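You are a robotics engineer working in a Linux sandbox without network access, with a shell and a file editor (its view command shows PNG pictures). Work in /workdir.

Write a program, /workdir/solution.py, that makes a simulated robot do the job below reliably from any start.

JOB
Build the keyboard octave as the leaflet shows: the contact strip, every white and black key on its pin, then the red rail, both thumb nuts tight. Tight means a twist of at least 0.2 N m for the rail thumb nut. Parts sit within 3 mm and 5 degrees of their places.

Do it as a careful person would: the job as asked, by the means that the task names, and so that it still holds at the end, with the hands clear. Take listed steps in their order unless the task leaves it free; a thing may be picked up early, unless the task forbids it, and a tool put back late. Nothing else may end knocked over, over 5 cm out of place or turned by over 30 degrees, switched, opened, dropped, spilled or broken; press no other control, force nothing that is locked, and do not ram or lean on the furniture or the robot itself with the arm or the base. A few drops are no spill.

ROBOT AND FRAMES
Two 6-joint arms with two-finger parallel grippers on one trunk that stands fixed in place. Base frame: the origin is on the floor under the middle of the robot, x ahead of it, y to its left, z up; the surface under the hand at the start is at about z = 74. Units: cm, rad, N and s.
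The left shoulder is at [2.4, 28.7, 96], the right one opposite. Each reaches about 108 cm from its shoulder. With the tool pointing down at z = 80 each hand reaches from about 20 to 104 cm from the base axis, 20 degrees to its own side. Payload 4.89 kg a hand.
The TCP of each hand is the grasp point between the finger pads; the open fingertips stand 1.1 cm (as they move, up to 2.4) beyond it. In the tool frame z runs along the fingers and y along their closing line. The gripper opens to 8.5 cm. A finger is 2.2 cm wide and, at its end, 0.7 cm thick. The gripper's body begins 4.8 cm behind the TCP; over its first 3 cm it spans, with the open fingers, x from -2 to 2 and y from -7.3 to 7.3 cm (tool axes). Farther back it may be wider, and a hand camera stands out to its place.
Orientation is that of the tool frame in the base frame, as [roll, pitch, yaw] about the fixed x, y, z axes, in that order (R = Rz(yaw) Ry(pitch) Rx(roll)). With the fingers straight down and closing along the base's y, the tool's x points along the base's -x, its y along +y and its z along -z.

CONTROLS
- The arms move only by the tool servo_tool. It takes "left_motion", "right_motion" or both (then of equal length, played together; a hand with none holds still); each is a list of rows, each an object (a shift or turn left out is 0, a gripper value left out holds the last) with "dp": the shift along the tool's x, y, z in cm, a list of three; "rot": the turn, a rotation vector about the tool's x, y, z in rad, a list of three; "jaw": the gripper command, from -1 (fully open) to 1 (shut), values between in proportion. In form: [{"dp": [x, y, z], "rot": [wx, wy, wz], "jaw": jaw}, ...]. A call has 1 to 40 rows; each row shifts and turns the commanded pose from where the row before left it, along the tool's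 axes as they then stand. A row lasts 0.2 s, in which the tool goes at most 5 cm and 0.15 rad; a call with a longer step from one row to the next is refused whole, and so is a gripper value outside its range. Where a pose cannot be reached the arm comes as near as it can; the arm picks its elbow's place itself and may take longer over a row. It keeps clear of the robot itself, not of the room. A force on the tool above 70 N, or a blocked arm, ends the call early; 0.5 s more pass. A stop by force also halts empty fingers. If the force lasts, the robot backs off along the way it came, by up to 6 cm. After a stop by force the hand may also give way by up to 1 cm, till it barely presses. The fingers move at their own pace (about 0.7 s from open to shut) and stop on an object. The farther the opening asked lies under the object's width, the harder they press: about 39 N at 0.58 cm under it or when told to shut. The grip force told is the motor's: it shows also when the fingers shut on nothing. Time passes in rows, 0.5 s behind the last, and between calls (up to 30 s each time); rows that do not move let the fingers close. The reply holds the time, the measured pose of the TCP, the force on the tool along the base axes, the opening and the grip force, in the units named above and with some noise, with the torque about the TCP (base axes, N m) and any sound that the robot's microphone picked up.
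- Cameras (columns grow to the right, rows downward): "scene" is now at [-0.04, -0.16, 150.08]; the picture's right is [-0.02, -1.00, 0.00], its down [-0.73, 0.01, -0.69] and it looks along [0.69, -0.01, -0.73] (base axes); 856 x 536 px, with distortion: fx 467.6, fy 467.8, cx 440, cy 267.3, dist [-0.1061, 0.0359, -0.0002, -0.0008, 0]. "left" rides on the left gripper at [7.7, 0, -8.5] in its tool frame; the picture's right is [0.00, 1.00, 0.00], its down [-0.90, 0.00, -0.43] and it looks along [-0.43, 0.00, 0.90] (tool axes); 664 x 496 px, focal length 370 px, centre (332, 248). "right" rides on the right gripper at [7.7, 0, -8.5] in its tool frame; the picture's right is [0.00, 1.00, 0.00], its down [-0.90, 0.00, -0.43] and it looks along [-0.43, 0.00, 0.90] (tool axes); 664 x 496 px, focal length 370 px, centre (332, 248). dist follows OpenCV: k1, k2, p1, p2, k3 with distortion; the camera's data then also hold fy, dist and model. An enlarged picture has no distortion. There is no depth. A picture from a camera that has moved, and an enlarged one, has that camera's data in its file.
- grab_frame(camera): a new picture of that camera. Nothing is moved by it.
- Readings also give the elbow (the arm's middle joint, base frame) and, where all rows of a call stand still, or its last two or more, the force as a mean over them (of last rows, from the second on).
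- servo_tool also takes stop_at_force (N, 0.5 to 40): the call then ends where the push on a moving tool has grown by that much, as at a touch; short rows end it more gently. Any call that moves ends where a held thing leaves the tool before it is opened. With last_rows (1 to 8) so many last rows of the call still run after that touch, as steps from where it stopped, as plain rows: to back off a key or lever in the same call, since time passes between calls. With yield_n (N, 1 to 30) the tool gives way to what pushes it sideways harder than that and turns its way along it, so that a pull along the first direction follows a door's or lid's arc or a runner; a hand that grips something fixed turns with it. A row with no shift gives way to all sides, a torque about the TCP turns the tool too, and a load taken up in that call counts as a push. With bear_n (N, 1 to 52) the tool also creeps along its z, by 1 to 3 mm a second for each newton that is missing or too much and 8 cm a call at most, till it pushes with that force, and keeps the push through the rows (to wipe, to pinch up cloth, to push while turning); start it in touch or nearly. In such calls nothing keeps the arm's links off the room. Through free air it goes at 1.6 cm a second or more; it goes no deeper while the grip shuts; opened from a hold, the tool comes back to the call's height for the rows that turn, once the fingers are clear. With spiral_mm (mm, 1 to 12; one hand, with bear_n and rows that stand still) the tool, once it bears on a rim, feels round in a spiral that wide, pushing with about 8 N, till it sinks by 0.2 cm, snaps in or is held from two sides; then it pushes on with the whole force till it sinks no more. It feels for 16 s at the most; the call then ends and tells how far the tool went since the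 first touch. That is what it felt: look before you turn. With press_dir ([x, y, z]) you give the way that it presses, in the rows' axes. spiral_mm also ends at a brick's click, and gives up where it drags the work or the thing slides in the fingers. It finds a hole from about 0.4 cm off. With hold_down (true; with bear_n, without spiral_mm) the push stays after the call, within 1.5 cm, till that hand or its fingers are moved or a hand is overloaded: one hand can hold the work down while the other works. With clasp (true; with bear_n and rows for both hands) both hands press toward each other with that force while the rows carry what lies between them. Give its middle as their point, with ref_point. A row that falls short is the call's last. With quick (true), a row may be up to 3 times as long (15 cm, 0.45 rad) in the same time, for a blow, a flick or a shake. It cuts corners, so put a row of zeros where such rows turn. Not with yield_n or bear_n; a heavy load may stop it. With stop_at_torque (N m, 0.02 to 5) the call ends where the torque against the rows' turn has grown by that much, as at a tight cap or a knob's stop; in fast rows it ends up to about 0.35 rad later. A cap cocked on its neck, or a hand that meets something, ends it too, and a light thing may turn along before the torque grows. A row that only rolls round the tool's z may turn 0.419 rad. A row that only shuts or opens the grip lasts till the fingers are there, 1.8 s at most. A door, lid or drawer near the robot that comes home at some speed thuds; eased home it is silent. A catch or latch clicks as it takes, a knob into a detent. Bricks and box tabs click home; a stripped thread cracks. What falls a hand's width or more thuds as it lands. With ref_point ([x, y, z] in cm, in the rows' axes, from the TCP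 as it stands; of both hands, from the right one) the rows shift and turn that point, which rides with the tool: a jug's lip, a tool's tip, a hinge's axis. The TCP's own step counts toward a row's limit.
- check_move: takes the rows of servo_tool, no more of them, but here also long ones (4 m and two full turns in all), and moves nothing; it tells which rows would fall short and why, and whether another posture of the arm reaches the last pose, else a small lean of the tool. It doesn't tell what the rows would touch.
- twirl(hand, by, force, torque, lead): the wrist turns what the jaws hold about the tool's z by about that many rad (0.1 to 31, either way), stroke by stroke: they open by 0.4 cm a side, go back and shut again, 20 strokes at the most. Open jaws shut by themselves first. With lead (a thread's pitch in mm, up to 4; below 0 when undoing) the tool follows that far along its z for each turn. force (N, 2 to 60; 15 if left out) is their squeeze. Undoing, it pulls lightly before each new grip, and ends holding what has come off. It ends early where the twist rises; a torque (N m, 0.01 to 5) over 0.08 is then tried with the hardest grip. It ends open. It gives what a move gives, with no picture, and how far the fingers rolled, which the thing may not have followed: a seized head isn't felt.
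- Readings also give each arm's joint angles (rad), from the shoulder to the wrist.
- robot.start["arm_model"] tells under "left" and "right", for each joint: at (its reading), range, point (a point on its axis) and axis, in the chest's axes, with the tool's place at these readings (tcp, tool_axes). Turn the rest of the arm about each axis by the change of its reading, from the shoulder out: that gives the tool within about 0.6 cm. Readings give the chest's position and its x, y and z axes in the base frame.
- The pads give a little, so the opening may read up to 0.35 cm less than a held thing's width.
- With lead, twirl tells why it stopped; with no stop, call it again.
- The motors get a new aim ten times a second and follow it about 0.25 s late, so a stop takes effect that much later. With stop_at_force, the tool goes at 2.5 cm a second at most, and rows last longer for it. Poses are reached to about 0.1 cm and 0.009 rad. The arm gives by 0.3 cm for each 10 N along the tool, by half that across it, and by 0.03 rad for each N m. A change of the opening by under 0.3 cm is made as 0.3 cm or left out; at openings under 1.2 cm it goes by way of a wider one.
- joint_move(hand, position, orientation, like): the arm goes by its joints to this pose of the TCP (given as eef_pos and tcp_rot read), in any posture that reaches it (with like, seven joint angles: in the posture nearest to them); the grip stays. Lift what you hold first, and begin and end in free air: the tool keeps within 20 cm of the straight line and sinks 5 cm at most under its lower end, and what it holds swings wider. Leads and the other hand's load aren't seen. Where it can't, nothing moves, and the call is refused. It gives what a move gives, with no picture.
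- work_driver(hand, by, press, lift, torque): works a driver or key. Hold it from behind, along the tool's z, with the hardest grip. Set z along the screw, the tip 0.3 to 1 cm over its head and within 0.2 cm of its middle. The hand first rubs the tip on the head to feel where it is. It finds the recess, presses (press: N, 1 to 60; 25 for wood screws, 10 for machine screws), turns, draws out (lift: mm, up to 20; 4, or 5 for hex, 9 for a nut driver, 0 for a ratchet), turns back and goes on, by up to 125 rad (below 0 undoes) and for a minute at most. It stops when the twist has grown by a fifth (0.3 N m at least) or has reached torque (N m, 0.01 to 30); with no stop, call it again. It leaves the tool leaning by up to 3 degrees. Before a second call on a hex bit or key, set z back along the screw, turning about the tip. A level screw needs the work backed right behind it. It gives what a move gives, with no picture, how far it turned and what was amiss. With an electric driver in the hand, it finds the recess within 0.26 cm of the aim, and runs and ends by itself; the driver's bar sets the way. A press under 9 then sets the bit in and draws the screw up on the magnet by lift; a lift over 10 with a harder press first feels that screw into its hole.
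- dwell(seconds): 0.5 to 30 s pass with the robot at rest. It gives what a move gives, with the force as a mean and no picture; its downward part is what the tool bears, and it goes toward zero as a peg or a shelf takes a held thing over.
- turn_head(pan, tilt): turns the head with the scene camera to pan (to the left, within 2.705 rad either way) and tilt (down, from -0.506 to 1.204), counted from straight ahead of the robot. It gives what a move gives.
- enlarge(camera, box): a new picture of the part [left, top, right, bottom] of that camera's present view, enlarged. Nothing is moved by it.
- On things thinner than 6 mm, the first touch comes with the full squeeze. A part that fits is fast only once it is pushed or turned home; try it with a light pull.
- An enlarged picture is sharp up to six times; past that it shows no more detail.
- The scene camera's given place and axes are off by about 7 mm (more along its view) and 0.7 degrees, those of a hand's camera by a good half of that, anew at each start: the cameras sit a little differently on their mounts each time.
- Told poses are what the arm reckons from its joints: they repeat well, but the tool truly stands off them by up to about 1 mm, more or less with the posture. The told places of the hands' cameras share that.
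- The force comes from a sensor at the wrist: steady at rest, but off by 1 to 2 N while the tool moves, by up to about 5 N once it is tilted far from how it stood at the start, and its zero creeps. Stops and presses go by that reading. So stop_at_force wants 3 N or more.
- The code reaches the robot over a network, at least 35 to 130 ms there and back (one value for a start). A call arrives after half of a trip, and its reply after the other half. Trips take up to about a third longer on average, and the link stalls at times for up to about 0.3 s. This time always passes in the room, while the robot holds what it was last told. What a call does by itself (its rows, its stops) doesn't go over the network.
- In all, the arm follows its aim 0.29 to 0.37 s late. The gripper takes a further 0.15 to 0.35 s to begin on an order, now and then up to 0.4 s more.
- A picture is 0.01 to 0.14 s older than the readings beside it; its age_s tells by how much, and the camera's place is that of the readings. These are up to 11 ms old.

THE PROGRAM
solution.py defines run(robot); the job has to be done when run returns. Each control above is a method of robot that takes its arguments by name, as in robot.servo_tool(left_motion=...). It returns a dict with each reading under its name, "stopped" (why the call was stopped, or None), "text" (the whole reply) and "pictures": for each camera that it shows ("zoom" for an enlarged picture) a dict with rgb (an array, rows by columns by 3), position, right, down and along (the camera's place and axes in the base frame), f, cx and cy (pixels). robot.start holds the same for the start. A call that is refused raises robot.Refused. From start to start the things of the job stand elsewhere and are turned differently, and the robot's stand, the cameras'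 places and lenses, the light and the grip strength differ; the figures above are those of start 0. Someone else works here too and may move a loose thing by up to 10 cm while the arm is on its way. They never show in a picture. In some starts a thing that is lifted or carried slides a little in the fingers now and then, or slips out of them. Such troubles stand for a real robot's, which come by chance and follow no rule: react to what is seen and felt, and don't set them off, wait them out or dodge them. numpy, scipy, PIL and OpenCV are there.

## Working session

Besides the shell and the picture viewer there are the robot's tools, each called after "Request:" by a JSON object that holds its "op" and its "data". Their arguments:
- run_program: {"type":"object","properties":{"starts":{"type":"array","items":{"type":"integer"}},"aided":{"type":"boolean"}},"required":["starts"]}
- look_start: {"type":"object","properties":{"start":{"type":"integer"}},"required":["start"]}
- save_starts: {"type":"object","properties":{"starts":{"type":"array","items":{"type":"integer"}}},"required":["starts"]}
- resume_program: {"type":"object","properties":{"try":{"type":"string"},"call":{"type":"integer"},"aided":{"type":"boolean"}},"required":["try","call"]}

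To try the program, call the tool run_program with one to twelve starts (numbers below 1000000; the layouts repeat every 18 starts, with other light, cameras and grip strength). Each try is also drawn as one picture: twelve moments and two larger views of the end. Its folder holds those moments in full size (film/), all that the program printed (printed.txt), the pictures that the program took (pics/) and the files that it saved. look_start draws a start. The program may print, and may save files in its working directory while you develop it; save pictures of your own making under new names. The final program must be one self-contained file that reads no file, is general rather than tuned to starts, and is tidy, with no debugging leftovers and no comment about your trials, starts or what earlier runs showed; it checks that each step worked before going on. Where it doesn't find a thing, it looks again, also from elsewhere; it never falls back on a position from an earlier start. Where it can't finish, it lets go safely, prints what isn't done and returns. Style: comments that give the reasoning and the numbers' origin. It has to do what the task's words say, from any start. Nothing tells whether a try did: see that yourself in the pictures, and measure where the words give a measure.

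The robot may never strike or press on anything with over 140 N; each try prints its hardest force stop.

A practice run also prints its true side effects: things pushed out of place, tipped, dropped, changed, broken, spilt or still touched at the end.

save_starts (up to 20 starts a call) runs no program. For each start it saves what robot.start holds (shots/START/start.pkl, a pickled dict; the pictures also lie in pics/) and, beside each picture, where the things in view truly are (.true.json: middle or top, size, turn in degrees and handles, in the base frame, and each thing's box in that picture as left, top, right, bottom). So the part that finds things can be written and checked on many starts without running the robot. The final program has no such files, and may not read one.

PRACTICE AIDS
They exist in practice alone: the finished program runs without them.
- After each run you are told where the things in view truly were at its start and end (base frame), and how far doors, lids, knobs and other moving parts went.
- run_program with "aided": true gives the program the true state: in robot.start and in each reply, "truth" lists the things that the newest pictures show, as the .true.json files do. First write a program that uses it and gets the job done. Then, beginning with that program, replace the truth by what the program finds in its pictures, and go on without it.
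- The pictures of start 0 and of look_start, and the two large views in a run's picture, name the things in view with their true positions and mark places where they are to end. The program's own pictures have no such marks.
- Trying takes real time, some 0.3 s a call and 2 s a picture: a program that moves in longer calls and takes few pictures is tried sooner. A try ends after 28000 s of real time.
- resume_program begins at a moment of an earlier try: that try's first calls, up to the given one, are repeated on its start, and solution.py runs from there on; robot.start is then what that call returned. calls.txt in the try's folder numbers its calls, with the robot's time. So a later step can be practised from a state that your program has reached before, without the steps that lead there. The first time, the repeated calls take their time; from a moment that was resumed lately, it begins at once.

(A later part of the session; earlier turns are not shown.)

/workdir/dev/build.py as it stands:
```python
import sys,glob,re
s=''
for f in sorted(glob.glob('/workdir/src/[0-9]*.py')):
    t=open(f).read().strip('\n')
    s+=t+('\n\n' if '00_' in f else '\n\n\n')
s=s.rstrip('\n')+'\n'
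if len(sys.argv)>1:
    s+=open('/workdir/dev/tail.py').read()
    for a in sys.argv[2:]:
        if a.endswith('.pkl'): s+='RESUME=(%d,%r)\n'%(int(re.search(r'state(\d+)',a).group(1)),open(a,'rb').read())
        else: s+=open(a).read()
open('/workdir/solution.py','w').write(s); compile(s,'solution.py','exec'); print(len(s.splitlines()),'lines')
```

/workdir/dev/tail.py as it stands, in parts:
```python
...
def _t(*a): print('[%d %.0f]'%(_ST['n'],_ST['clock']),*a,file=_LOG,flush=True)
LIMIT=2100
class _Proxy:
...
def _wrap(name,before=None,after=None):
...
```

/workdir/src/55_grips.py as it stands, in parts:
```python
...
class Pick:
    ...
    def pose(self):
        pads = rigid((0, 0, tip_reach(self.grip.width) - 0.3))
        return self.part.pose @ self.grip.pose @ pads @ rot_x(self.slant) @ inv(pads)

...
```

```bash
cd /workdir; grep -n "" runs/017_start55/trace.txt | sed -n '/insert rail/,$p' | head -70 | cut -c1-200; ls runs/017_start55/state* | xargs -n1 basename | tr '\n' ' '; echo; grep -n "" runs/017_start50/trace.txt | sed -n '/insert rail/,$p' | grep -v twist | head -90 | cut -c1-200
```

```text
298:[628 1118] insert rail [6.5  0.   2.85]
299:[631 1124]   load [ 0.1  -0.04 -0.05 -0.41  0.11 -0.12] ev [1.   1.   0.95 0.92] REL [-0.03 -0.11  4.27 -0.01  0.32 -0.09] ch [80.91 14.01] 0.2 open 2.19 [87.5, 13.8, 83.3] yaw90.0 tilt0
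300:[635 1129]   load [ 0.13 -0.07 -0.04 -0.11  0.49 -0.02] ev [0.99 0.99 0.97 0.92] REL [-0.08 -0.03  1.    0.37 -0.49  0.12] ch [80.95 14.04] 0.0 open 2.19 [87.4, 14.0, 80.0] yaw90.0 tilt1
301:[639 1137]    stop row 13 (left hand): the force on the tool changed by as much as  [87.5, 14.16, 81.77] [-1.1, 0.1, 1.2]
302:[640 1138]   pressed 0.05
303:[640 1138] state saved; filled 14
304:[640 1138] take thumb nut0 [ 76.01 -20.65  75.64] h2 r0 p0 r x0.0 z0.36 lean0.15 fl0 sl0.00 pl0.60 w2.48
305:[645 1150]   took: refit [ 0.01  0.01  0.    0.   -0.03 -2.21] open 2.59 off [-0.04 -0.06  0.03 -0.04  0.14 -0.05] true rail thumb n [76.0, -20.6, 75.8] yaw-90.0 tilt0
306:[646 1151] insert right thumb nut [  6.5  -10.     3.75]
307:[649 1154]   load [ 0.04 -0.06  0.02  0.   -0.57  0.  ] ev [0.97 1.   0.91 0.92] REL [-0.01  0.23  3.42 -0.09 -0.85  0.11] ch [81.08 13.86] -0.2 open 2.57 [87.4, 4.2, 83.6] yaw-80.0 tilt0
308:[651 1159]    stop row 11 (right hand): the force on the tool changed by as much as [87.25, 3.83, 82.6] [1.6, 0.4, 1.8]
309:[652 1161]    stop row 5 (right hand): the force on the tool changed by as much as  [87.24, 3.83, 82.6] [1.7, 0.6, 2.3]
310:[654 1161]   load [-0.04 -0.04  0.02 -0.02 -0.27  0.  ] ev [1.   1.   0.85 0.93] REL [ 0.03  0.01  0.59  0.3   0.24 -0.1 ] ch [80.97 13.8 ] -0.1 open 2.51 [87.5, 3.9, 80.7] yaw-77.0 tilt0
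311:[658 1168]    stop row 10 (right hand): the force on the tool changed by as much as [87.19, 3.83, 83.92] [1.8, 0.4, 1.2]
312:[659 1169]   pressed 0.73
313:[659 1169] state saved; filled 15
314:[659 1169] take thumb nut0 [ 68.99 -20.62  75.64] h0 r0 p0 l x0.0 z0.20 lean0.00 fl0 sl0.00 pl0.60 w2.48
315:[664 1183]   took: refit [-0.05  0.09  0.    0.   -0.03  2.07] open 2.59 off [-0.   -0.02 -0.1  -0.09  0.14 -0.01] true rail thumb n [69.0, -20.5, 75.8] yaw-90.0 tilt0
316:[665 1184] insert left thumb nut [ 6.5  10.    3.75]
317:[666 1186]    stop row 7 (left hand): the held thing left the tool; the commanded p [76.04, -3.51, 82.34] [-0.7, -0.3, -0.2]
318:[666 1186]   ! go the left arm did not arrive: stopped in row 7 (left hand): the held thing left the tool; the commanded pose is now the measured one
319:[666 1186]   ! insert the left arm did not arrive: stopped in row 7 (left hand): the held thing left the tool; the commanded pose is now the measured one
320:[666 1186] recover
321:[671 1193]   chassis [80.97 13.8 ]
322:[671 1193] state saved; filled 15
323:[671 1193] survey thumb nut
324:[673 1198] inspect thumb nut [76.03 -3.54] -> []
325:[679 1208] inspect thumb nut [93.01  3.95] -> []
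326:[684 1218] inspect thumb nut [ 73.01 -12.55] -> [('thumb nut0 [ 73.79 -12.59  75.65] h-2 r0 p-0', 'true rail thumb n [73.8, -12.5, 75.7] yaw89.0 tilt180')]
327:[684 1218]  missing [0, 0, 0, 0, 0] mat [79.01 13.95 75.  ]
328:[684 1218] state saved; filled 15
329:[684 1218] take thumb nut0 [ 73.79 -12.59  75.65] h-2 r0 p-0 l x0.0 z0.20 lean0.00 fl0 sl0.00 pl0.60 w2.48
330:[689 1230]   took: refit [-0.25  0.12 -0.    0.01 -0.01 -2.34] open 2.59 off [-0.07  0.01 -0.   -0.01 -0.1  -0.01] true rail thumb n [73.8, -12.5, 75.7] yaw89.0 tilt180
331:[690 1231] insert left thumb nut [ 6.5  10.    3.75]
332:[693 1236]   load [ 0.08  0.02 -0.38  0.01 -1.24 -0.  ] ev [0.96 1.   0.98 0.9 ] REL [ 0.18 -0.09  2.87 -0.19 -1.12  0.04] ch [80.88 13.95] 0.0 open 2.59 7.6, 23.8, 83.3] yaw93.0 tilt180
333:[695 1241]    stop row 11 (left hand): the force on the tool changed by as much as  [87.31, 23.9, 83.14] [-0.5, -0.2, 0.1]
334:[696 1242]    stop row 6 (left hand): the force on the tool changed by as much as w [87.3, 23.91, 83.14] [-0.3, -0.1, 0.3]
335:[698 1242]   load [ 0.    0.   -0.3   0.01 -0.8   0.  ] ev [0.99 1.   0.98 0.93] REL [-0.12 -0.04  0.94 -0.19  0.4   0.1 ] ch [80.87 13.95] -0.0 open 2.59 7.4, 23.9, 81.3] yaw93.0 tilt179
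336:[701 1244]   load [ 0.02  0.02 -0.31  0.03 -0.98 -0.  ] ev [0.99 0.98 0.97 0.92] REL [-0.13 -0.04  2.13 -0.17  0.21  0.03] ch [80.89 13.95] 0.1 open 2.59 7.4, 23.9, 82.5] yaw93.0 tilt179
337:[705 1249]   load [ 0.06 -0.05 -0.28  0.02 -1.03 -0.  ] ev [0.92 1.   0.94 0.92] REL [ 0.02  0.    0.09  0.34 -0.35  0.23] ch [80.9  13.89] -0.1 open 2.59 7.5, 23.9, 80.4] yaw93.0 tilt179
338:[709 1257]    stop row 13 (left hand): the force on the tool changed by as much as  [87.37, 23.95, 83.08] [-0.7, -0.2, 0.8]
339:[710 1258]   pressed 0.05
340:[710 1258] recover
341:[715 1265]   chassis [80.9  13.89]
342:[715 1265] state saved; filled 15
343:[715 1265] survey thumb nut
344:[719 1272] inspect thumb nut [87.44 23.87] -> [('thumb nut0 [87.41 23.93 79.71] h-1 r-1 p4', 'true rail thumb n [87.5, 23.9, 80.1] yaw93.0 tilt180')]
345:[719 1272]  missing [0, 0, 0, 0, 0] mat [79.01 13.95 75.  ]
346:[719 1272] state saved; filled 15
347:[719 1272] take thumb nut0 [87.41 23.93 79.71] h-1 r-1 p4 l x-0.0 z0.51 lean-0.15 fl0 sl0.00 pl0.60 w2.48
348:[723 1294]   took: refit [ 0.01 -0.01  0.    0.    0.   -2.7 ] open 2.57 off [-0.07  0.    0.07  0.09  0.27  0.46] true rail thumb n [87.5, 23.9, 80.1] yaw94.0 tilt180
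349:[724 1295] insert left thumb nut [ 6.5  10.    3.75]
350:[727 1298]   load [ 0.01 -0.05  0.04  0.02  0.28  0.  ] ev [1.   0.78 0.95 0.91] REL [-0.01  0.02  3.37 -0.17 -0.18  0.25] ch [80.98 13.91] -0.1 open 2.57 5, 23.9, 83.8] yaw-173.0 tilt176
351:[731 1304]   load [-0.05 -0.05  0.06  0.02  0.7   0.  ] ev [0.96 0.95 0.92 0.93] REL [-0.01 -0.01  0.08 -0.02  0.33  0.21] ch [80.97 13.91] -0.2 open 2.57 5, 23.9, 80.4] yaw-173.0 tilt176
352:[735 1312]    stop row 13 (left hand): the force on the tool changed by as much as  [87.44, 24.22, 83.18] [-0.6, -0.4, 0.1]
353:[736 1313]   pressed 0.04
354:[736 1313] recover
355:[741 1319]   chassis [80.97 13.91]
356:[741 1319] state saved; filled 15
357:[741 1319] survey thumb nut
358:[745 1327] inspect thumb nut [87.49 23.88] -> [('thumb nut0 [87.43 23.96 79.71] h-2 r-2 p4', 'true rail thumb n [87.5, 23.9, 80.1] yaw-169.0 tilt180')]
359:[745 1327]  missing [0, 0, 0, 0, 0] mat [79.01 13.95 75.  ]
360:[745 1327] state saved; filled 15
361:[745 1327] take thumb nut0 [87.43 23.96 79.71] h-2 r-2 p4 l x-0.0 z0.51 lean-0.15 fl0 sl0.00 pl0.60 w2.48
362:[749 1352]   took: refit [ 0.01 -0.04  0.    0.   -0.    1.15] open 2.57 off [ 0.03  0.01 -0.04  0.46  0.2  -0.08] true rail thumb n [87.5, 23.9, 80.1] yaw-169.0 tilt180
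363:[750 1354]    stop row 3 (left hand): the held thing left the tool; the commanded p [87.59, 24.02, 84.89] [-0.3, -0.3, -0.8]
364:[750 1354] recover
365:[755 1360]   chassis [80.97 13.91]
366:[755 1360] state saved; filled 15
367:[755 1360] survey thumb nut
state028.pkl state095.pkl state112.pkl state129.pkl state146.pkl state163.pkl state180.pkl state197.pkl state214.pkl state233.pkl state237.pkl state262.pkl state279.pkl state325.pkl state329.pkl state347.pkl state352.pkl state370.pkl state375.pkl state433.pkl state438.pkl state456.pkl state461.pkl state479.pkl state484.pkl state502.pkl state520.pkl state524.pkl state542.pkl state547.pkl state572.pkl state590.pkl state601.pkl state605.pkl state623.pkl state640.pkl state659.pkl state671.pkl state684.pkl state715.pkl state719.pkl state741.pkl state745.pkl state755.pkl state759.pkl state781.pkl state785.pkl state808.pkl state812.pkl state834.pkl state838.pkl state860.pkl state864.pkl state886.pkl state890.pkl state912.pkl state916.pkl 
400:[789 1455] insert rail [6.5  0.   2.85]
401:[792 1458]   load [ 0.12 -0.09 -0.05  0.44  0.44 -0.13] ev [1.   1.   0.92 0.96] REL [-0.    0.01  4.2  -0.56  0.36 -0.47] ch [86.02 -1.06] 0.3 open 2.20 92.4, -1.1, 83.2] yaw-90.0 tilt0
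402:[796 1466]   load [ 0.09 -0.06 -0.05 -0.03  0.63 -0.11] ev [1.   0.98 0.95 0.95] REL [ 0.03  0.03  0.05 -0.23 -0.63  0.  ] ch [86.01 -1.07] 0.3 open 2.20 92.5, -1.0, 79.1] yaw-90.0 tilt1
403:[800 1474]    stop row 13 (left hand): the force on the tool changed by as much as  [92.46, 0.31, 82.06] [0.4, 1.1, -0.4]
404:[801 1475]   pressed 0.05
405:[801 1475] state saved; filled 14
406:[801 1475] take thumb nut0 [ 80.86 -35.59  75.72] h1 r0 p0 r x0.0 z0.36 lean0.15 fl0 sl0.00 pl0.60 w2.48
407:[806 1487]   took: refit [ 0.06  0.05  0.    0.   -0.02 -1.89] open 2.60 off [-0.02 -0.01  0.07  0.01  0.13 -0.14] true rail thumb n [81.0, -35.5, 75.8] yaw-90.0 tilt0
408:[807 1488] insert right thumb nut [  6.5  -10.     3.75]
409:[810 1492]   load [-0.31 -0.02  0.22 -0.05  0.53  0.01] ev [1.   0.97 0.91 0.93] REL [-0.12  0.06  3.57  0.15  0.53  0.2 ] ch [85.81 -1.12] 0.3 open 2.60 2.6, -11.0, 83.5] yaw-89.0 tilt0
410:[812 1496]    stop row 9 (right hand): the force on the tool changed by as much as  [92.41, -11.06, 83.27] [1.2, -0.3, 0.8]
411:[814 1496]   load [-0.31 -0.03  0.21  0.01  1.48  0.01] ev [0.99 1.   0.89 0.96] REL [ 0.06 -0.    1.36 -0.08  0.57 -0.26] ch [85.83 -1.14] 0.3 open 2.60 2.8, -11.1, 81.3] yaw-89.0 tilt1
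412:[817 1498]   load [-0.32  0.    0.2  -0.02  1.55  0.01] ev [1.   0.97 0.9  0.95] REL [ 0.03  0.    2.11 -0.1   1.15 -0.25] ch [85.81 -1.1 ] 0.3 open 2.60 2.7, -11.1, 82.1] yaw-89.0 tilt0
413:[819 1502]    stop row 9 (right hand): the force on the tool changed by as much as  [92.29, -11.09, 83.29] [0.5, -0.1, 1.5]
414:[821 1502]   load [-0.31 -0.    0.19  0.01  1.86  0.  ] ev [1.   1.   0.91 0.95] REL [-0.03 -0.02  1.36 -0.08  0.15 -0.02] ch [85.83 -1.12] 0.4 open 2.60 2.7, -11.1, 81.3] yaw-89.0 tilt2
415:[824 1504]   load [-0.26 -0.02  0.18 -0.02  1.26  0.01] ev [0.98 1.   0.9  0.96] REL [ 0.02 -0.02  2.11 -0.11 -0.45  0.05] ch [85.83 -1.11] 0.3 open 2.60 2.7, -11.1, 82.1] yaw-89.0 tilt2
416:[826 1508]    stop row 9 (right hand): the force on the tool changed by as much as  [92.28, -10.98, 83.28] [0.1, 0.0, 1.7]
417:[828 1508]   load [-0.25  0.01  0.18  0.01  1.42 -0.  ] ev [1.   1.   0.92 0.95] REL [ 0.    0.09  1.34 -0.08  0.22  0.06] ch [85.84 -1.09] 0.3 open 2.60 2.7, -11.0, 81.3] yaw-89.0 tilt1
418:[831 1510]   load [-0.24 -0.01  0.17 -0.    1.16  0.  ] ev [1.   1.   0.9  0.95] REL [ 0.    0.07  2.1  -0.09 -0.04 -0.04] ch [85.83 -1.12] 0.4 open 2.60 2.7, -11.0, 82.1] yaw-89.0 tilt1
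419:[833 1514]    stop row 9 (right hand): the force on the tool changed by as much as  [92.28, -11.08, 83.28] [0.6, 0.7, 1.7]
420:[835 1514]   load [-0.26 -0.01  0.17 -0.    1.25  0.  ] ev [1.   1.   0.91 0.95] REL [ 0.02 -0.02  1.32 -0.09  0.06  0.12] ch [85.82 -1.1 ] 0.2 open 2.60 2.7, -11.1, 81.3] yaw-89.0 tilt1
421:[838 1516]   load [-0.23  0.    0.15 -0.    1.21  0.  ] ev [0.98 1.   0.93 0.95] REL [ 0.   -0.03  2.09  0.37  0.01 -0.03] ch [85.84 -1.11] 0.4 open 2.60 2.7, -11.1, 82.1] yaw-89.0 tilt1
422:[840 1520]    stop row 9 (right hand): the force on the tool changed by as much as  [92.38, -11.1, 83.27] [-0.2, -0.1, 1.8]
423:[842 1520]   load [-0.21 -0.01  0.15 -0.01  1.47  0.  ] ev [0.99 1.   0.89 0.96] REL [ 0.14 -0.05  1.3  -0.1   0.28 -0.04] ch [85.82 -1.11] 0.4 open 2.60 2.8, -11.1, 81.3] yaw-89.0 tilt1
424:[845 1522]   load [-0.21  0.01  0.15 -0.02  1.07  0.01] ev [1.   1.   0.93 0.96] REL [ 0.19 -0.05  2.11 -0.11 -0.13  0.02] ch [85.81 -1.09] 0.3 open 2.60 2.8, -11.1, 82.1] yaw-89.0 tilt1
425:[847 1526]    stop row 10 (right hand): the force on the tool changed by as much as [92.08, -11.06, 82.67] [1.0, -0.2, 1.0]
426:[848 1528]    stop row 5 (right hand): the force on the tool changed by as much as  [92.08, -11.06, 82.67] [1.4, 0.2, 1.6]
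427:[850 1528]   load [-0.23 -0.03  0.13 -0.01  1.85  0.  ] ev [1.   1.   0.88 0.96] REL [-0.13  0.01  0.68 -0.1   0.66  0.16] ch [85.81 -1.12] 0.2 open 2.60 2.5, -11.1, 80.7] yaw-89.0 tilt0
428:[854 1535]    stop row 9 (right hand): the force on the tool changed by as much as  [92.19, -11.07, 83.9] [0.5, 0.0, 1.5]
429:[855 1536]   pressed 0.56
430:[855 1536] state saved; filled 15
431:[855 1536] take thumb nut0 [ 73.85 -35.57  75.72] h-1 r0 p-0 r x-0.0 z0.71 lean0.45 fl0 sl0.00 pl0.60 w2.48
432:[859 1545]   took: refit [ 0.02  0.02  0.    0.   -0.04 -2.39] open 2.60 off [-0.02  0.02  0.03 -0.11 -0.18 -0.06] true rail thumb n [74.0, -35.5, 75.7] yaw-90.0 tilt0
433:[860 1546] insert left thumb nut [ 6.5  10.    3.75]
434:[861 1548]    stop row 6 (right hand): the held thing left the tool; the commanded  [79.04, -20.4, 82.49] [0.9, -0.5, 1.3]
435:[861 1548]   ! go the right arm did not arrive: stopped in row 6 (right hand): the held thing left the tool; the commanded pose is now the measured one
436:[861 1548]   ! insert the right arm did not arrive: stopped in row 6 (right hand): the held thing left the tool; the commanded pose is now the measured one
437:[861 1548] recover
438:[866 1555]   chassis [85.81 -1.12]
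439:[866 1555] state saved; filled 15
440:[866 1555] survey thumb nut
441:[870 1563] inspect thumb nut [ 80.08 -20.45] -> [('thumb nut0 [ 77.14 -25.1   75.79] h-1 r0 p5', 'true rail thumb n [77.2, -25.1, 76.3] yaw-155.0 tilt90')]
442:[870 1563]  missing [0, 0, 0, 0, 0] mat [83.94 -1.1  75.08]
443:[870 1563] state saved; filled 15
444:[870 1563] take thumb nut0 [ 77.14 -25.1   75.79] h-1 r0 p5 l x0.0 z0.49 lean0.30 fl0 sl0.00 pl0.60 w2.48
445:[873 1571]   ! take a thumb nut is not where it was
446:[873 1571]   took: refit [ 0.26  0.27 -0.    0.    0.01 -2.39] open 3.67 off [ 0.33 -0.41 -5.02 -0.98  0.01 -2.18] true rail thumb n [77.2, -25.1, 76.3] yaw-155.0 tilt90
447:[873 1571] recover
448:[879 1580]   chassis [85.81 -1.12]
449:[879 1580] state saved; filled 15
450:[879 1580] survey thumb nut
451:[883 1588] inspect thumb nut [ 77.4  -24.83] -> [('thumb nut0 [ 77.22 -24.99  75.77] h1 r0 p3', 'true rail thumb n [77.2, -25.1, 76.3] yaw-155.0 tilt90')]
452:[883 1588]  missing [0, 0, 0, 0, 0] mat [83.94 -1.1  75.08]
453:[883 1588] state saved; filled 15
454:[883 1588] take thumb nut0 [ 77.22 -24.99  75.77] h1 r0 p3 l x0.0 z0.49 lean0.30 fl0 sl0.00 pl0.60 w2.48
455:[886 1596]   ! take a thumb nut is not where it was
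456:[886 1596]   took: refit [ 0.27  0.16 -0.   -0.    0.01  1.56] open 3.67 off [ 0.63 -0.23 -5.08  0.27  0.04  1.99] true rail thumb n [77.2, -25.1, 76.3] yaw-155.0 tilt90
457:[886 1596] recover
458:[892 1605]   chassis [85.81 -1.12]
459:[892 1605] state saved; filled 15
460:[892 1605] survey thumb nut
461:[896 1612] inspect thumb nut [ 77.48 -24.82] -> [('thumb nut0 [ 77.22 -25.02  75.73] h-2 r0 p-0', 'true rail thumb n [77.2, -25.1, 76.3] yaw-155.0 tilt90')]
462:[896 1612]  missing [0, 0, 0, 0, 0] mat [83.94 -1.1  75.08]
463:[896 1612] state saved; filled 15
464:[896 1612] take thumb nut0 [ 77.22 -25.02  75.73] h-2 r0 p-0 l x0.0 z0.49 lean0.21 fl1 sl0.00 pl0.60 w2.48
465:[901 1625]   took: refit [ 0.21 -0.39  0.    0.   -0.    1.25] open 2.60 off [ 0.02 -0.07 -0.03  0.06 -0.17 -0.48] true rail thumb n [77.1, -25.2, 76.3] yaw-153.0 tilt89
466:[902 1626] insert left thumb nut [ 6.5  10.    3.75]
467:[905 1630]   load [-0.19  0.25 -0.1  -0.21  0.25 -0.  ] ev [0.7  0.55 0.89 0.95] REL [-0.09  0.3   3.18  0.14  0.42  0.14] ch [86.03 -1.11] -0.1 open 2.60 92.4, 9.2, 83.9] yaw162.0 tilt90
468:[907 1635]    stop row 10 (left hand): the force on the tool changed by as much as  [92.51, 9.21, 83.4] [0.8, 0.5, -0.1]
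469:[909 1635]   ! measure_load the thumb nut in the hand does not look right
470:[909 1635]   load [-0.19  0.25 -0.1  -0.21  0.25 -0.  ] ev [0.58 0.74 0.96 0.94] REL [ 0.04 -0.03  1.13  0.03 -0.03 -0.27] ch [86.03 -1.09] -0.0 open 2.60 92.5, 8.9, 81.9] yaw161.0 tilt90
471:[909 1635]   ! insert the thumb nut in the hand does not look right
472:[909 1635] recover
473:[914 1645]   chassis [86.03 -1.09]
474:[914 1645] put_down left
475:[916 1656]    stop row 19 (left hand): the force on the tool changed by as much as  [73.72, 1.04, 77.85] [1.6, 0.2, 0.9]
476:[918 1659] state saved; filled 15
477:[918 1659] survey thumb nut
478:[922 1666] inspect thumb nut [73.99  0.83] -> []
479:[928 1676] inspect thumb nut [ 98.44 -11.85] -> []
480:[933 1686] inspect thumb nut [73.44  0.65] -> []
481:[933 1686] SWEEP
482:[952 1712] inspect thumb nut [97.19 -7.1 ] -> []
483:[956 1715] inspect thumb nut [ 94.44 -15.1 ] -> []
484:[960 1719] inspect thumb nut [ 94.19 -10.6 ] -> []
485:[964 1723] inspect thumb nut [ 97.19 -14.35] -> []
486:[964 1723]   ! survey a thumb nut is nowhere to be seen
487:[964 1723]  missing [0, 0, 0, 0, 1] mat [83.94 -1.1  75.08]
488:[964 1723] recover
489:[968 1729]   chassis [86.03 -1.09]
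```

```bash
cd /workdir; sed -i 's/^LIMIT=2100/LIMIT=2800/' dev/tail.py; cat >> dev/tail.py <<'EOF'
_wrap('tip_over',lambda s,v,pick,grip:_t('tip_over',pick.arm.name,pick.pose[:3,2]))
EOF
python dev/build.py dev runs/017_start55/state671.pkl; sed -n 665,674p runs/017_start55/calls.txt | cut -c1-150
```

```text
1875 lines
665 1184.2 s servo_tool
666 1186.1 s servo_tool
667 1187.2 s dwell
668 1188.4 s servo_tool
669 1189.4 s dwell
670 1193.1 s servo_tool
671 1193.2 s enlarge
672 1198.5 s servo_tool
673 1198.6 s grab_frame
674 1202.4 s servo_tool
```

Request:
{"op": "resume_program", "data": {"try": "017_start55", "call": 671, "aided": true}}

```text
start 55: the program ran to its end; ended at 1590 s after 186 calls; force stops 0; side effects: none; picture: runs/018_start55/film.png
truly, at the start (base frame, cm): contact strip middle [85.0, 39.5, 76.6], turned -90.0 degrees; red hinge rail middle [91.0, 39.5, 76.5], turned -90.0 degrees; right notched white key middle [72.0, 47.5, 76.0], turned -87.0 degrees; twice notched white key middle [72.0, -8.5, 76.0], turned -92.0 degrees; left notched white key middle [72.0, 31.0, 76.0], turned -93.0 degrees; right notched white key middle [72.0, -14.0, 76.0], turned -88.0 degrees; twice notched white key middle [72.0, 42.0, 76.0], turned -92.0 degrees; twice notched white key middle [57.8, 5.1, 75.0], turned 78.0 degrees; left notched white key middle [72.0, 36.5, 76.0], turned -88.0 degrees; loose black key middle [75.4, -1.7, 76.5], turned -68.0 degrees; loose black key middle [91.5, -4.0, 76.5], turned 135.0 degrees; loose black key middle [87.5, -25.1, 76.6], turned 11.0 degrees; loose black key middle [94.0, -22.1, 76.5], turned -164.0 degrees; loose black key middle [76.8, -28.2, 75.4], turned -71.0 degrees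; rail thumb nut middle [69.0, -20.5, 75.7], turned -90.0 degrees; rail thumb nut middle [76.0, -20.5, 75.7], turned -90.0 degrees
truly, at the end (base frame, cm): contact strip middle [82.7, 13.9, 76.2], turned -90.0 degrees; red hinge rail middle [87.4, 13.9, 79.0], turned 90.0 degrees; right notched white key middle [81.0, 21.0, 77.6], turned -90.0 degrees; twice notched white key middle [81.0, 9.2, 77.6], turned -90.0 degrees; left notched white key middle [81.0, 16.2, 77.6], turned -90.0 degrees; right notched white key middle [80.9, 13.9, 77.6], turned -90.0 degrees; twice notched white key middle [81.0, 18.6, 77.6], turned -90.0 degrees; twice notched white key middle [81.0, 11.6, 77.6], turned -90.0 degrees; left notched white key middle [81.0, 6.8, 77.6], turned -90.0 degrees; loose black key middle [83.4, 8.1, 78.1], turned -90.0 degrees; loose black key middle [83.4, 19.8, 78.1], turned -90.0 degrees; loose black key middle [83.3, 12.7, 78.1], turned -90.0 degrees; loose black key middle [83.3, 10.5, 78.1], turned -90.0 degrees; loose black key middle [83.4, 17.5, 78.1], turned -90.0 degrees; rail thumb nut middle [87.4, 23.9, 80.1], turned 60.0 degrees; rail thumb nut middle [87.4, 3.9, 80.1], turned -89.0 degrees
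Setback: a thumb nut is not where it was
The left thumb nut is tight at 0.33 N m.
The right thumb nut is tight at 0.36 N m.
The octave is built and both nuts are tight.
```

```bash
cd /workdir; grep -v twist runs/018_start55/trace.txt | cut -c1-220 | head -70
```

```text
[672 0] state saved; filled 15
[672 0] survey thumb nut
[674 1197] inspect thumb nut [76.03 -3.54] -> []
[680 1207] inspect thumb nut [93.01  3.95] -> []
[685 1218] inspect thumb nut [ 73.01 -12.55] -> [('thumb nut0 [ 73.78 -12.6   75.65] h-9 r-180 p0', 'true rail thumb n [73.8, -12.5, 75.7] yaw89.0 tilt180')]
[685 1218]  missing [0, 0, 0, 0, 0] mat [79.01 13.95 75.  ]
[685 1218] state saved; filled 15
[687 1224] tip_over left [-0.11 -0.7  -0.71]
[687 1224] take thumb nut0 [ 73.78 -12.6   75.65] h-9 r-180 p0 l x0.0 z0.37 lean0.00 fl0 sl0.00 pl0.60 w2.48
[691 1233]   took: refit [-0.03 -0.09 -0.   -0.03 -0.    0.56] open 2.48 off [-0.01  0.01 -0.11 -0.15  0.29  0.18] true rail thumb n [73.7, -12.5, 75.8] yaw92.0 tilt180
[692 1234] put_down left
[694 1241]    stop row 17 (left hand): the force on the tool changed by as much as  [69.05, -0.0, 77.78] [-1.0, 2.2, 0.7]
[696 1244] state saved; filled 15
[696 1244] survey thumb nut
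[700 1250] inspect thumb nut [69.05  1.95] -> [('thumb nut0 [68.72  2.02 76.24] h180 r90 p0', 'true rail thumb n [68.8, 2.0, 76.3] yaw-180.0 tilt90')]
[700 1250]  missing [0, 0, 0, 0, 0] mat [79.01 13.95 75.  ]
[700 1250] state saved; filled 15
[702 1256] tip_over left [-0.   -0.57 -0.82]
[702 1256] take thumb nut0 [68.72  2.02 76.24] h180 r90 p0 l x0.0 z1.05 lean0.00 fl0 sl0.00 pl0.60 w2.48
[706 1265]   took: refit [ 0.03 -0.    0.05  0.04 -1.02  0.  ] open 2.40 off [-0.06 -0.02  0.02 -0.08 -0.02  0.42] true rail thumb n [68.7, 2.0, 76.3] yaw179.0 tilt90
[707 1266] put_down left
[709 1276]    stop row 18 (left hand): the force on the tool changed by as much as  [70.97, -0.58, 77.5] [-0.2, -2.0, 0.3]
[711 1279] state saved; filled 15
[711 1279] survey thumb nut
[716 1288] inspect thumb nut [70.97 -2.05] -> [('thumb nut0 [71.   -2.18 75.65] h3 r0 p-0', 'true rail thumb n [71.0, -2.1, 75.7] yaw66.0 tilt0')]
[716 1288]  missing [0, 0, 0, 0, 0] mat [79.01 13.95 75.  ]
[716 1288] state saved; filled 15
[716 1288] take thumb nut0 [71.   -2.18 75.65] h3 r0 p-0 l x0.0 z0.20 lean0.00 fl0 sl0.00 pl0.60 w2.48
[719 1298]   ! take a thumb nut is not where it was
[719 1298]   took: refit [-1.54  0.42  0.   -0.   -0.   -0.38] open 3.67 off [-1.65 -0.26 -4.75 -0.09  0.11 -0.67] true rail thumb n [67.8, 2.4, 75.7] yaw66.0 tilt0
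[719 1298] recover
[725 1306]   chassis [80.97 13.8 ]
[725 1306] state saved; filled 15
[725 1306] survey thumb nut
[729 1314] inspect thumb nut [69.44 -1.85] -> [('thumb nut0 [67.81  2.25 75.65] h2 r0 p-0', 'true rail thumb n [67.8, 2.4, 75.7] yaw66.0 tilt0')]
[729 1314]  missing [0, 0, 0, 0, 0] mat [79.01 13.95 75.  ]
[729 1314] state saved; filled 15
[729 1314] take thumb nut0 [67.81  2.25 75.65] h2 r0 p-0 l x0.0 z0.20 lean0.00 fl0 sl0.00 pl0.60 w2.48
[734 1328]   took: refit [-0.12  0.15  0.    0.   -0.02 -1.44] open 2.43 off [ 0.06  0.07 -0.04  0.1   0.19 -0.12] true rail thumb n [67.7, 2.4, 75.8] yaw67.0 tilt1
[735 1330] insert left thumb nut [ 6.5  10.    3.75]
[738 1333]   load [-0.02  0.   -0.01  0.14 -0.83 -0.01] ev [0.94 1.   0.98 0.89] REL [ 0.15 -0.2   3.39  0.4  -0.83 -0.26] ch [80.89 13.94] 0.0 open 2.43 [87.6, 23.7, 83.5] yaw66.0 tilt2
[740 1338]    stop row 11 (left hand): the force on the tool changed by as much as  [87.4, 23.98, 82.55] [-0.8, 0.0, -0.2]
[741 1340]    stop row 5 (left hand): the force on the tool changed by as much as w [87.4, 23.98, 82.55] [-0.4, -0.2, 0.2]
[743 1340]   load [ 0.01 -0.01 -0.01  0.09 -0.64 -0.  ] ev [0.95 1.   0.97 0.92] REL [ 0.01  0.02  0.64 -0.29  0.04  0.12] ch [80.88 13.93] 0.1 open 2.40 [87.5, 24.0, 80.7] yaw67.0 tilt0
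[747 1347]    stop row 9 (left hand): the force on the tool changed by as much as w [87.35, 23.94, 83.67] [-0.2, 0.0, 1.0]
[748 1348]   pressed 0.65
[748 1348] state saved; filled 16
[748 1348] screw left thumb nut
[788 1449]    stop row 7 (left hand): the torque grew by the amount asked; the comm [87.39, 23.88, 81.92] [0.0, -0.1, -0.6]
[802 1467]    stop row 13 (left hand): the force on the tool changed by as much as  [87.42, 23.95, 83.07] [-0.5, 0.5, 1.0]
[803 1468]   pressed 0.06
[803 1468] state saved; filled 16
[803 1468] screw right thumb nut
[843 1569]    stop row 8 (left hand): the torque grew by the amount asked; the comm [87.38, 3.94, 81.99] [-0.4, 0.3, 0.7]
[855 1585]    stop row 13 (left hand): the force on the tool changed by as much as  [87.42, 3.92, 83.06] [-0.5, 0.2, 0.9]
[856 1586]   pressed 0.06
[856 1586] state saved; filled 16
[857 1590] END
```

```bash
cd /workdir; python dev/build.py dev
```

```text
1874 lines
```

Request:
{"op": "run_program", "data": {"starts": [20,25,28,29,30,39], "aided": true}}

```text
start 20: the program ran to its end; ended at 1142 s after 539 calls; force stops 0; side effects: none; picture: runs/019_start20/film.png
truly, at the start (base frame, cm): contact strip middle [85.0, 29.5, 76.6], turned -90.0 degrees; red hinge rail middle [91.0, 29.5, 76.5], turned -90.0 degrees; right notched white key middle [72.0, 37.5, 76.0], turned -87.0 degrees; twice notched white key middle [59.2, -3.6, 75.7], turned 113.0 degrees; left notched white key middle [75.9, 46.8, 74.9], turned 91.0 degrees; right notched white key middle [72.0, -24.0, 76.0], turned -88.0 degrees; twice notched white key middle [72.0, 32.0, 76.0], turned -92.0 degrees; twice notched white key middle [72.0, -13.0, 76.0], turned -87.0 degrees; left notched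 white key middle [72.0, 26.5, 76.0], turned -88.0 degrees; loose black key middle [89.4, -17.2, 76.5], turned 61.0 degrees; loose black key middle [94.6, -3.5, 76.5], turned -47.0 degrees; loose black key middle [86.9, -27.7, 76.5], turned -32.0 degrees; loose black key middle [90.3, -38.6, 74.6], turned -24.0 degrees; loose black key middle [77.4, -40.0, 75.4], turned 70.0 degrees; rail thumb nut middle [69.0, -30.5, 75.7], turned -90.0 degrees; rail thumb nut middle [76.0, -30.5, 75.7], turned -90.0 degrees
truly, at the end (base frame, cm): contact strip middle [82.7, 3.9, 76.2], turned -90.0 degrees; red hinge rail middle [87.5, 4.0, 79.0], turned -90.0 degrees; right notched white key middle [81.0, 11.1, 77.6], turned -90.0 degrees; twice notched white key middle [81.0, -0.8, 77.6], turned -90.0 degrees; left notched white key middle [81.0, -3.1, 77.6], turned -90.0 degrees; right notched white key middle [80.9, 4.0, 77.6], turned -90.0 degrees; twice notched white key middle [81.0, 8.8, 77.6], turned -90.0 degrees; twice notched white key middle [81.0, 1.6, 77.6], turned -90.0 degrees; left notched white key middle [81.0, 6.3, 77.6], turned -90.0 degrees; loose black key middle [83.4, 0.4, 78.1], turned -90.0 degrees; loose black key middle [83.5, -1.9, 78.1], turned -90.0 degrees; loose black key middle [83.3, 2.9, 78.1], turned -90.0 degrees; loose black key middle [83.4, 9.9, 78.1], turned -90.0 degrees; loose black key middle [83.4, 7.5, 78.1], turned -90.0 degrees; rail thumb nut middle [87.4, 14.0, 80.1], turned -87.0 degrees; rail thumb nut middle [87.4, -6.0, 80.1], turned -89.0 degrees
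Setback: the fingers missed a white key
The left thumb nut is tight at 0.37 N m.
The right thumb nut is tight at 0.44 N m.
The octave is built and both nuts are tight.

start 25: the program ran to its end; ended at 1239 s after 586 calls; force stops 0; side effects: none; picture: runs/019_start25/film.png
truly, at the start (base frame, cm): contact strip middle [85.0, 24.5, 76.6], turned -90.0 degrees; red hinge rail middle [91.0, 24.5, 76.5], turned -90.0 degrees; right notched white key middle [72.0, 32.5, 76.0], turned -87.0 degrees; twice notched white key middle [72.0, -23.5, 76.0], turned -92.0 degrees; left notched white key middle [57.5, -0.8, 75.0], turned 70.0 degrees; right notched white key middle [72.0, -29.0, 76.0], turned -88.0 degrees; twice notched white key middle [72.0, 27.0, 76.0], turned -92.0 degrees; twice notched white key middle [69.2, -16.1, 76.0], turned 95.0 degrees; left notched white key middle [72.0, 21.5, 76.0], turned -88.0 degrees; loose black key middle [90.5, -39.9, 76.5], turned 102.0 degrees; loose black key middle [86.5, -20.0, 76.5], turned 90.0 degrees; loose black key middle [97.8, -8.7, 75.4], turned 174.0 degrees; loose black key middle [91.7, -33.7, 76.5], turned 105.0 degrees; loose black key middle [89.5, -27.9, 76.5], turned 88.0 degrees; rail thumb nut middle [69.0, -35.5, 75.7], turned -90.0 degrees; rail thumb nut middle [76.0, -35.5, 75.7], turned -90.0 degrees
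truly, at the end (base frame, cm): contact strip middle [82.7, -1.0, 76.2], turned 90.0 degrees; red hinge rail middle [87.5, -1.0, 79.0], turned 90.0 degrees; right notched white key middle [80.9, 6.1, 77.6], turned -90.0 degrees; twice notched white key middle [81.0, -3.4, 77.6], turned -90.0 degrees; left notched white key middle [81.0, -8.1, 77.6], turned -90.0 degrees; right notched white key middle [81.0, -1.0, 77.6], turned -90.0 degrees; twice notched white key middle [80.9, 3.8, 77.6], turned -90.0 degrees; twice notched white key middle [81.0, -5.7, 77.6], turned -90.0 degrees; left notched white key middle [81.0, 1.4, 77.6], turned -90.0 degrees; loose black key middle [83.4, -4.5, 78.1], turned -90.0 degrees; loose black key middle [83.4, 4.9, 78.1], turned -90.0 degrees; loose black key middle [83.4, -2.2, 78.1], turned -90.0 degrees; loose black key middle [83.4, -6.9, 78.1], turned -90.0 degrees; loose black key middle [83.4, 2.6, 78.1], turned -91.0 degrees; rail thumb nut middle [87.4, 9.0, 80.1], turned -91.0 degrees; rail thumb nut middle [87.5, -11.0, 80.1], turned -97.0 degrees
Setback: the black key D sharp has slid too far in the fingers
The left thumb nut is tight at 0.31 N m.
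The right thumb nut is tight at 0.34 N m.
The octave is built and both nuts are tight.

start 28: the program ran to its end; ended at 1194 s after 569 calls; force stops 0; side effects: none; picture: runs/019_start28/film.png
truly, at the start (base frame, cm): contact strip middle [90.0, 24.5, 76.6], turned -90.0 degrees; red hinge rail middle [96.0, 24.5, 76.5], turned -90.0 degrees; right notched white key middle [77.0, 32.5, 76.0], turned -87.0 degrees; twice notched white key middle [77.0, -23.5, 76.0], turned -92.0 degrees; left notched white key middle [77.0, 16.0, 76.0], turned -93.0 degrees; right notched white key middle [77.0, -29.0, 76.0], turned -88.0 degrees; twice notched white key middle [77.0, 27.0, 76.0], turned -92.0 degrees; twice notched white key middle [65.2, -9.6, 75.7], turned -148.0 degrees; left notched white key middle [77.0, 21.5, 76.0], turned -88.0 degrees; loose black key middle [81.4, -44.4, 75.4], turned -131.0 degrees; loose black key middle [93.5, -22.0, 76.5], turned -92.0 degrees; loose black key middle [93.4, -26.5, 76.5], turned -89.0 degrees; loose black key middle [100.9, -14.3, 76.5], turned -25.0 degrees; loose black key middle [95.8, -44.2, 75.4], turned -127.0 degrees; rail thumb nut middle [74.0, -35.5, 75.7], turned -90.0 degrees; rail thumb nut middle [81.0, -35.5, 75.7], turned -90.0 degrees
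truly, at the end (base frame, cm): contact strip middle [87.7, -1.0, 76.2], turned 90.0 degrees; red hinge rail middle [92.3, -1.1, 79.0], turned -90.0 degrees; right notched white key middle [86.0, 6.0, 77.6], turned -90.0 degrees; twice notched white key middle [85.9, -3.4, 77.6], turned -90.0 degrees; left notched white key middle [85.9, 1.3, 77.6], turned -90.0 degrees; right notched white key middle [85.9, -1.0, 77.6], turned -90.0 degrees; twice notched white key middle [85.9, 3.6, 77.6], turned -90.0 degrees; twice notched white key middle [85.9, -5.8, 77.6], turned -90.0 degrees; left notched white key middle [85.9, -8.1, 77.6], turned -90.0 degrees; loose black key middle [88.3, -2.2, 78.1], turned -90.0 degrees; loose black key middle [88.3, 4.9, 78.1], turned -90.0 degrees; loose black key middle [88.4, -4.6, 78.1], turned -90.0 degrees; loose black key middle [88.4, -6.9, 78.1], turned -90.0 degrees; loose black key middle [88.3, 2.4, 78.1], turned -90.0 degrees; rail thumb nut middle [92.4, 8.9, 80.1], turned -89.0 degrees; rail thumb nut middle [92.4, -11.1, 80.1], turned -85.0 degrees
The left thumb nut is tight at 0.34 N m.
The right thumb nut is tight at 0.36 N m.
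The octave is built and both nuts are tight.

start 29: the program ran to its end; ended at 1189 s after 564 calls; force stops 0; side effects: none; picture: runs/019_start29/film.png
truly, at the start (base frame, cm): contact strip middle [85.0, 29.5, 76.6], turned -90.0 degrees; red hinge rail middle [91.0, 29.5, 76.5], turned -90.0 degrees; right notched white key middle [72.0, 37.5, 76.0], turned -87.0 degrees; twice notched white key middle [72.0, -18.5, 76.0], turned -92.0 degrees; left notched white key middle [59.8, 11.2, 75.7], turned 52.0 degrees; right notched white key middle [72.0, -24.0, 76.0], turned -88.0 degrees; twice notched white key middle [72.0, 32.0, 76.0], turned -92.0 degrees; twice notched white key middle [59.7, -34.2, 74.9], turned -13.0 degrees; left notched white key middle [72.0, 26.5, 76.0], turned -88.0 degrees; loose black key middle [77.8, -12.0, 76.5], turned 95.0 degrees; loose black key middle [88.5, -17.0, 76.5], turned -92.0 degrees; loose black key middle [98.5, -34.2, 74.6], turned 138.0 degrees; loose black key middle [90.0, -24.2, 76.5], turned 131.0 degrees; loose black key middle [81.6, -39.1, 75.4], turned -63.0 degrees; rail thumb nut middle [69.0, -30.5, 75.7], turned -90.0 degrees; rail thumb nut middle [76.0, -30.5, 75.7], turned -90.0 degrees
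truly, at the end (base frame, cm): contact strip middle [82.9, 3.9, 76.2], turned 90.0 degrees; red hinge rail middle [87.7, 3.9, 79.0], turned -90.0 degrees; right notched white key middle [81.2, 11.0, 77.6], turned -90.0 degrees; twice notched white key middle [81.2, -0.8, 77.6], turned -90.0 degrees; left notched white key middle [81.2, 6.2, 77.6], turned -90.0 degrees; right notched white key middle [81.1, 4.0, 77.6], turned -90.0 degrees; twice notched white key middle [81.2, 8.6, 77.6], turned -90.0 degrees; twice notched white key middle [81.2, 1.7, 77.6], turned -90.0 degrees; left notched white key middle [81.1, -3.2, 77.6], turned -90.0 degrees; loose black key middle [83.6, -2.0, 78.1], turned -89.0 degrees; loose black key middle [83.6, 0.5, 78.1], turned -91.0 degrees; loose black key middle [83.6, 9.8, 78.1], turned -90.0 degrees; loose black key middle [83.5, 2.8, 78.1], turned -90.0 degrees; loose black key middle [83.6, 7.4, 78.1], turned -89.0 degrees; rail thumb nut middle [87.6, 14.0, 80.1], turned -94.0 degrees; rail thumb nut middle [87.7, -6.0, 80.1], turned -89.0 degrees
Setback: the black key C sharp has slid too far in the fingers
The left thumb nut is tight at 0.36 N m.
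The right thumb nut is tight at 0.37 N m.
The octave is built and both nuts are tight.

start 30: the program ran to its end; ended at 1115 s after 551 calls; force stops 0; side effects: none; picture: runs/019_start30/film.png
truly, at the start (base frame, cm): contact strip middle [85.0, 24.5, 76.6], turned -90.0 degrees; red hinge rail middle [91.0, 24.5, 76.5], turned -90.0 degrees; right notched white key middle [72.0, 32.5, 76.0], turned -87.0 degrees; twice notched white key middle [72.0, -23.5, 76.0], turned -92.0 degrees; left notched white key middle [58.3, -5.9, 75.6], turned -48.0 degrees; right notched white key middle [72.0, -29.0, 76.0], turned -88.0 degrees; twice notched white key middle [72.0, 27.0, 76.0], turned -92.0 degrees; twice notched white key middle [66.9, -17.6, 76.0], turned -84.0 degrees; left notched white key middle [58.8, 14.9, 75.1], turned -92.0 degrees; loose black key middle [89.4, -16.7, 76.5], turned -85.0 degrees; loose black key middle [88.5, -22.0, 76.5], turned -92.0 degrees; loose black key middle [88.4, -26.5, 76.5], turned -89.0 degrees; loose black key middle [93.9, -36.8, 76.5], turned 155.0 degrees; loose black key middle [88.5, -44.7, 75.4], turned 92.0 degrees; rail thumb nut middle [69.0, -35.5, 75.7], turned -90.0 degrees; rail thumb nut middle [76.0, -35.5, 75.7], turned -90.0 degrees
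truly, at the end (base frame, cm): contact strip middle [82.5, -1.0, 76.2], turned -90.0 degrees; red hinge rail middle [87.2, -1.0, 79.0], turned 90.0 degrees; right notched white key middle [80.9, 6.1, 77.6], turned -90.0 degrees; twice notched white key middle [80.8, -3.4, 77.6], turned -90.0 degrees; left notched white key middle [80.8, -8.1, 77.6], turned -90.0 degrees; right notched white key middle [80.9, -1.1, 77.6], turned -90.0 degrees; twice notched white key middle [80.7, 3.6, 77.6], turned -90.0 degrees; twice notched white key middle [80.7, -5.8, 77.6], turned -90.0 degrees; left notched white key middle [80.8, 1.3, 77.6], turned -90.0 degrees; loose black key middle [83.3, -7.0, 78.1], turned -90.0 degrees; loose black key middle [83.3, -4.6, 78.1], turned -90.0 degrees; loose black key middle [83.2, -2.2, 78.1], turned -90.0 degrees; loose black key middle [83.3, 2.5, 78.1], turned -90.0 degrees; loose black key middle [83.3, 4.8, 78.1], turned -90.0 degrees; rail thumb nut middle [87.3, 9.0, 80.1], turned -91.0 degrees; rail thumb nut middle [87.3, -11.0, 80.1], turned -97.0 degrees
Setback: the fingers missed a white key
The left thumb nut is tight at 0.38 N m.
The right thumb nut is tight at 0.32 N m.
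The octave is built and both nuts are tight.

start 39: the program ran to its end; ended at 1137 s after 556 calls; force stops 0; side effects: none; picture: runs/019_start39/film.png
truly, at the start (base frame, cm): contact strip middle [85.0, 29.5, 76.6], turned -90.0 degrees; red hinge rail middle [91.0, 29.5, 76.5], turned -90.0 degrees; right notched white key middle [72.0, 37.5, 76.0], turned -87.0 degrees; twice notched white key middle [72.0, -18.5, 76.0], turned -92.0 degrees; left notched white key middle [59.8, 10.9, 75.7], turned -118.0 degrees; right notched white key middle [72.0, -24.0, 76.0], turned -88.0 degrees; twice notched white key middle [72.0, 32.0, 76.0], turned -92.0 degrees; twice notched white key middle [72.0, -13.0, 76.0], turned -87.0 degrees; left notched white key middle [72.0, 26.5, 76.0], turned -88.0 degrees; loose black key middle [66.0, -5.9, 76.5], turned 129.0 degrees; loose black key middle [90.2, -20.9, 76.5], turned -41.0 degrees; loose black key middle [98.3, -22.6, 74.6], turned 4.0 degrees; loose black key middle [95.1, -34.2, 76.5], turned -118.0 degrees; loose black key middle [88.4, -40.8, 74.6], turned 1.0 degrees; rail thumb nut middle [69.0, -30.5, 75.7], turned -90.0 degrees; rail thumb nut middle [76.0, -30.5, 75.7], turned -90.0 degrees
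truly, at the end (base frame, cm): contact strip middle [82.7, 3.9, 76.2], turned -91.0 degrees; red hinge rail middle [87.5, 3.8, 79.0], turned -91.0 degrees; right notched white key middle [81.1, 11.0, 77.6], turned -91.0 degrees; twice notched white key middle [80.9, 1.5, 77.6], turned -91.0 degrees; left notched white key middle [81.0, 6.2, 77.6], turned -91.0 degrees; right notched white key middle [80.9, 4.0, 77.6], turned -91.0 degrees; twice notched white key middle [81.0, 8.6, 77.6], turned -91.0 degrees; twice notched white key middle [80.9, -0.8, 77.6], turned -91.0 degrees; left notched white key middle [80.9, -3.2, 77.6], turned -91.0 degrees; loose black key middle [83.4, -2.0, 78.1], turned -91.0 degrees; loose black key middle [83.3, 0.4, 78.1], turned -91.0 degrees; loose black key middle [83.5, 9.7, 78.1], turned -91.0 degrees; loose black key middle [83.4, 2.7, 78.1], turned -90.0 degrees; loose black key middle [83.5, 7.4, 78.1], turned -90.0 degrees; rail thumb nut middle [87.6, 13.8, 80.1], turned -158.0 degrees; rail thumb nut middle [87.4, -6.1, 80.1], turned -102.0 degrees
The left thumb nut is tight at 0.34 N m.
The right thumb nut is tight at 0.40 N m.
The octave is built and both nuts are tight.
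```

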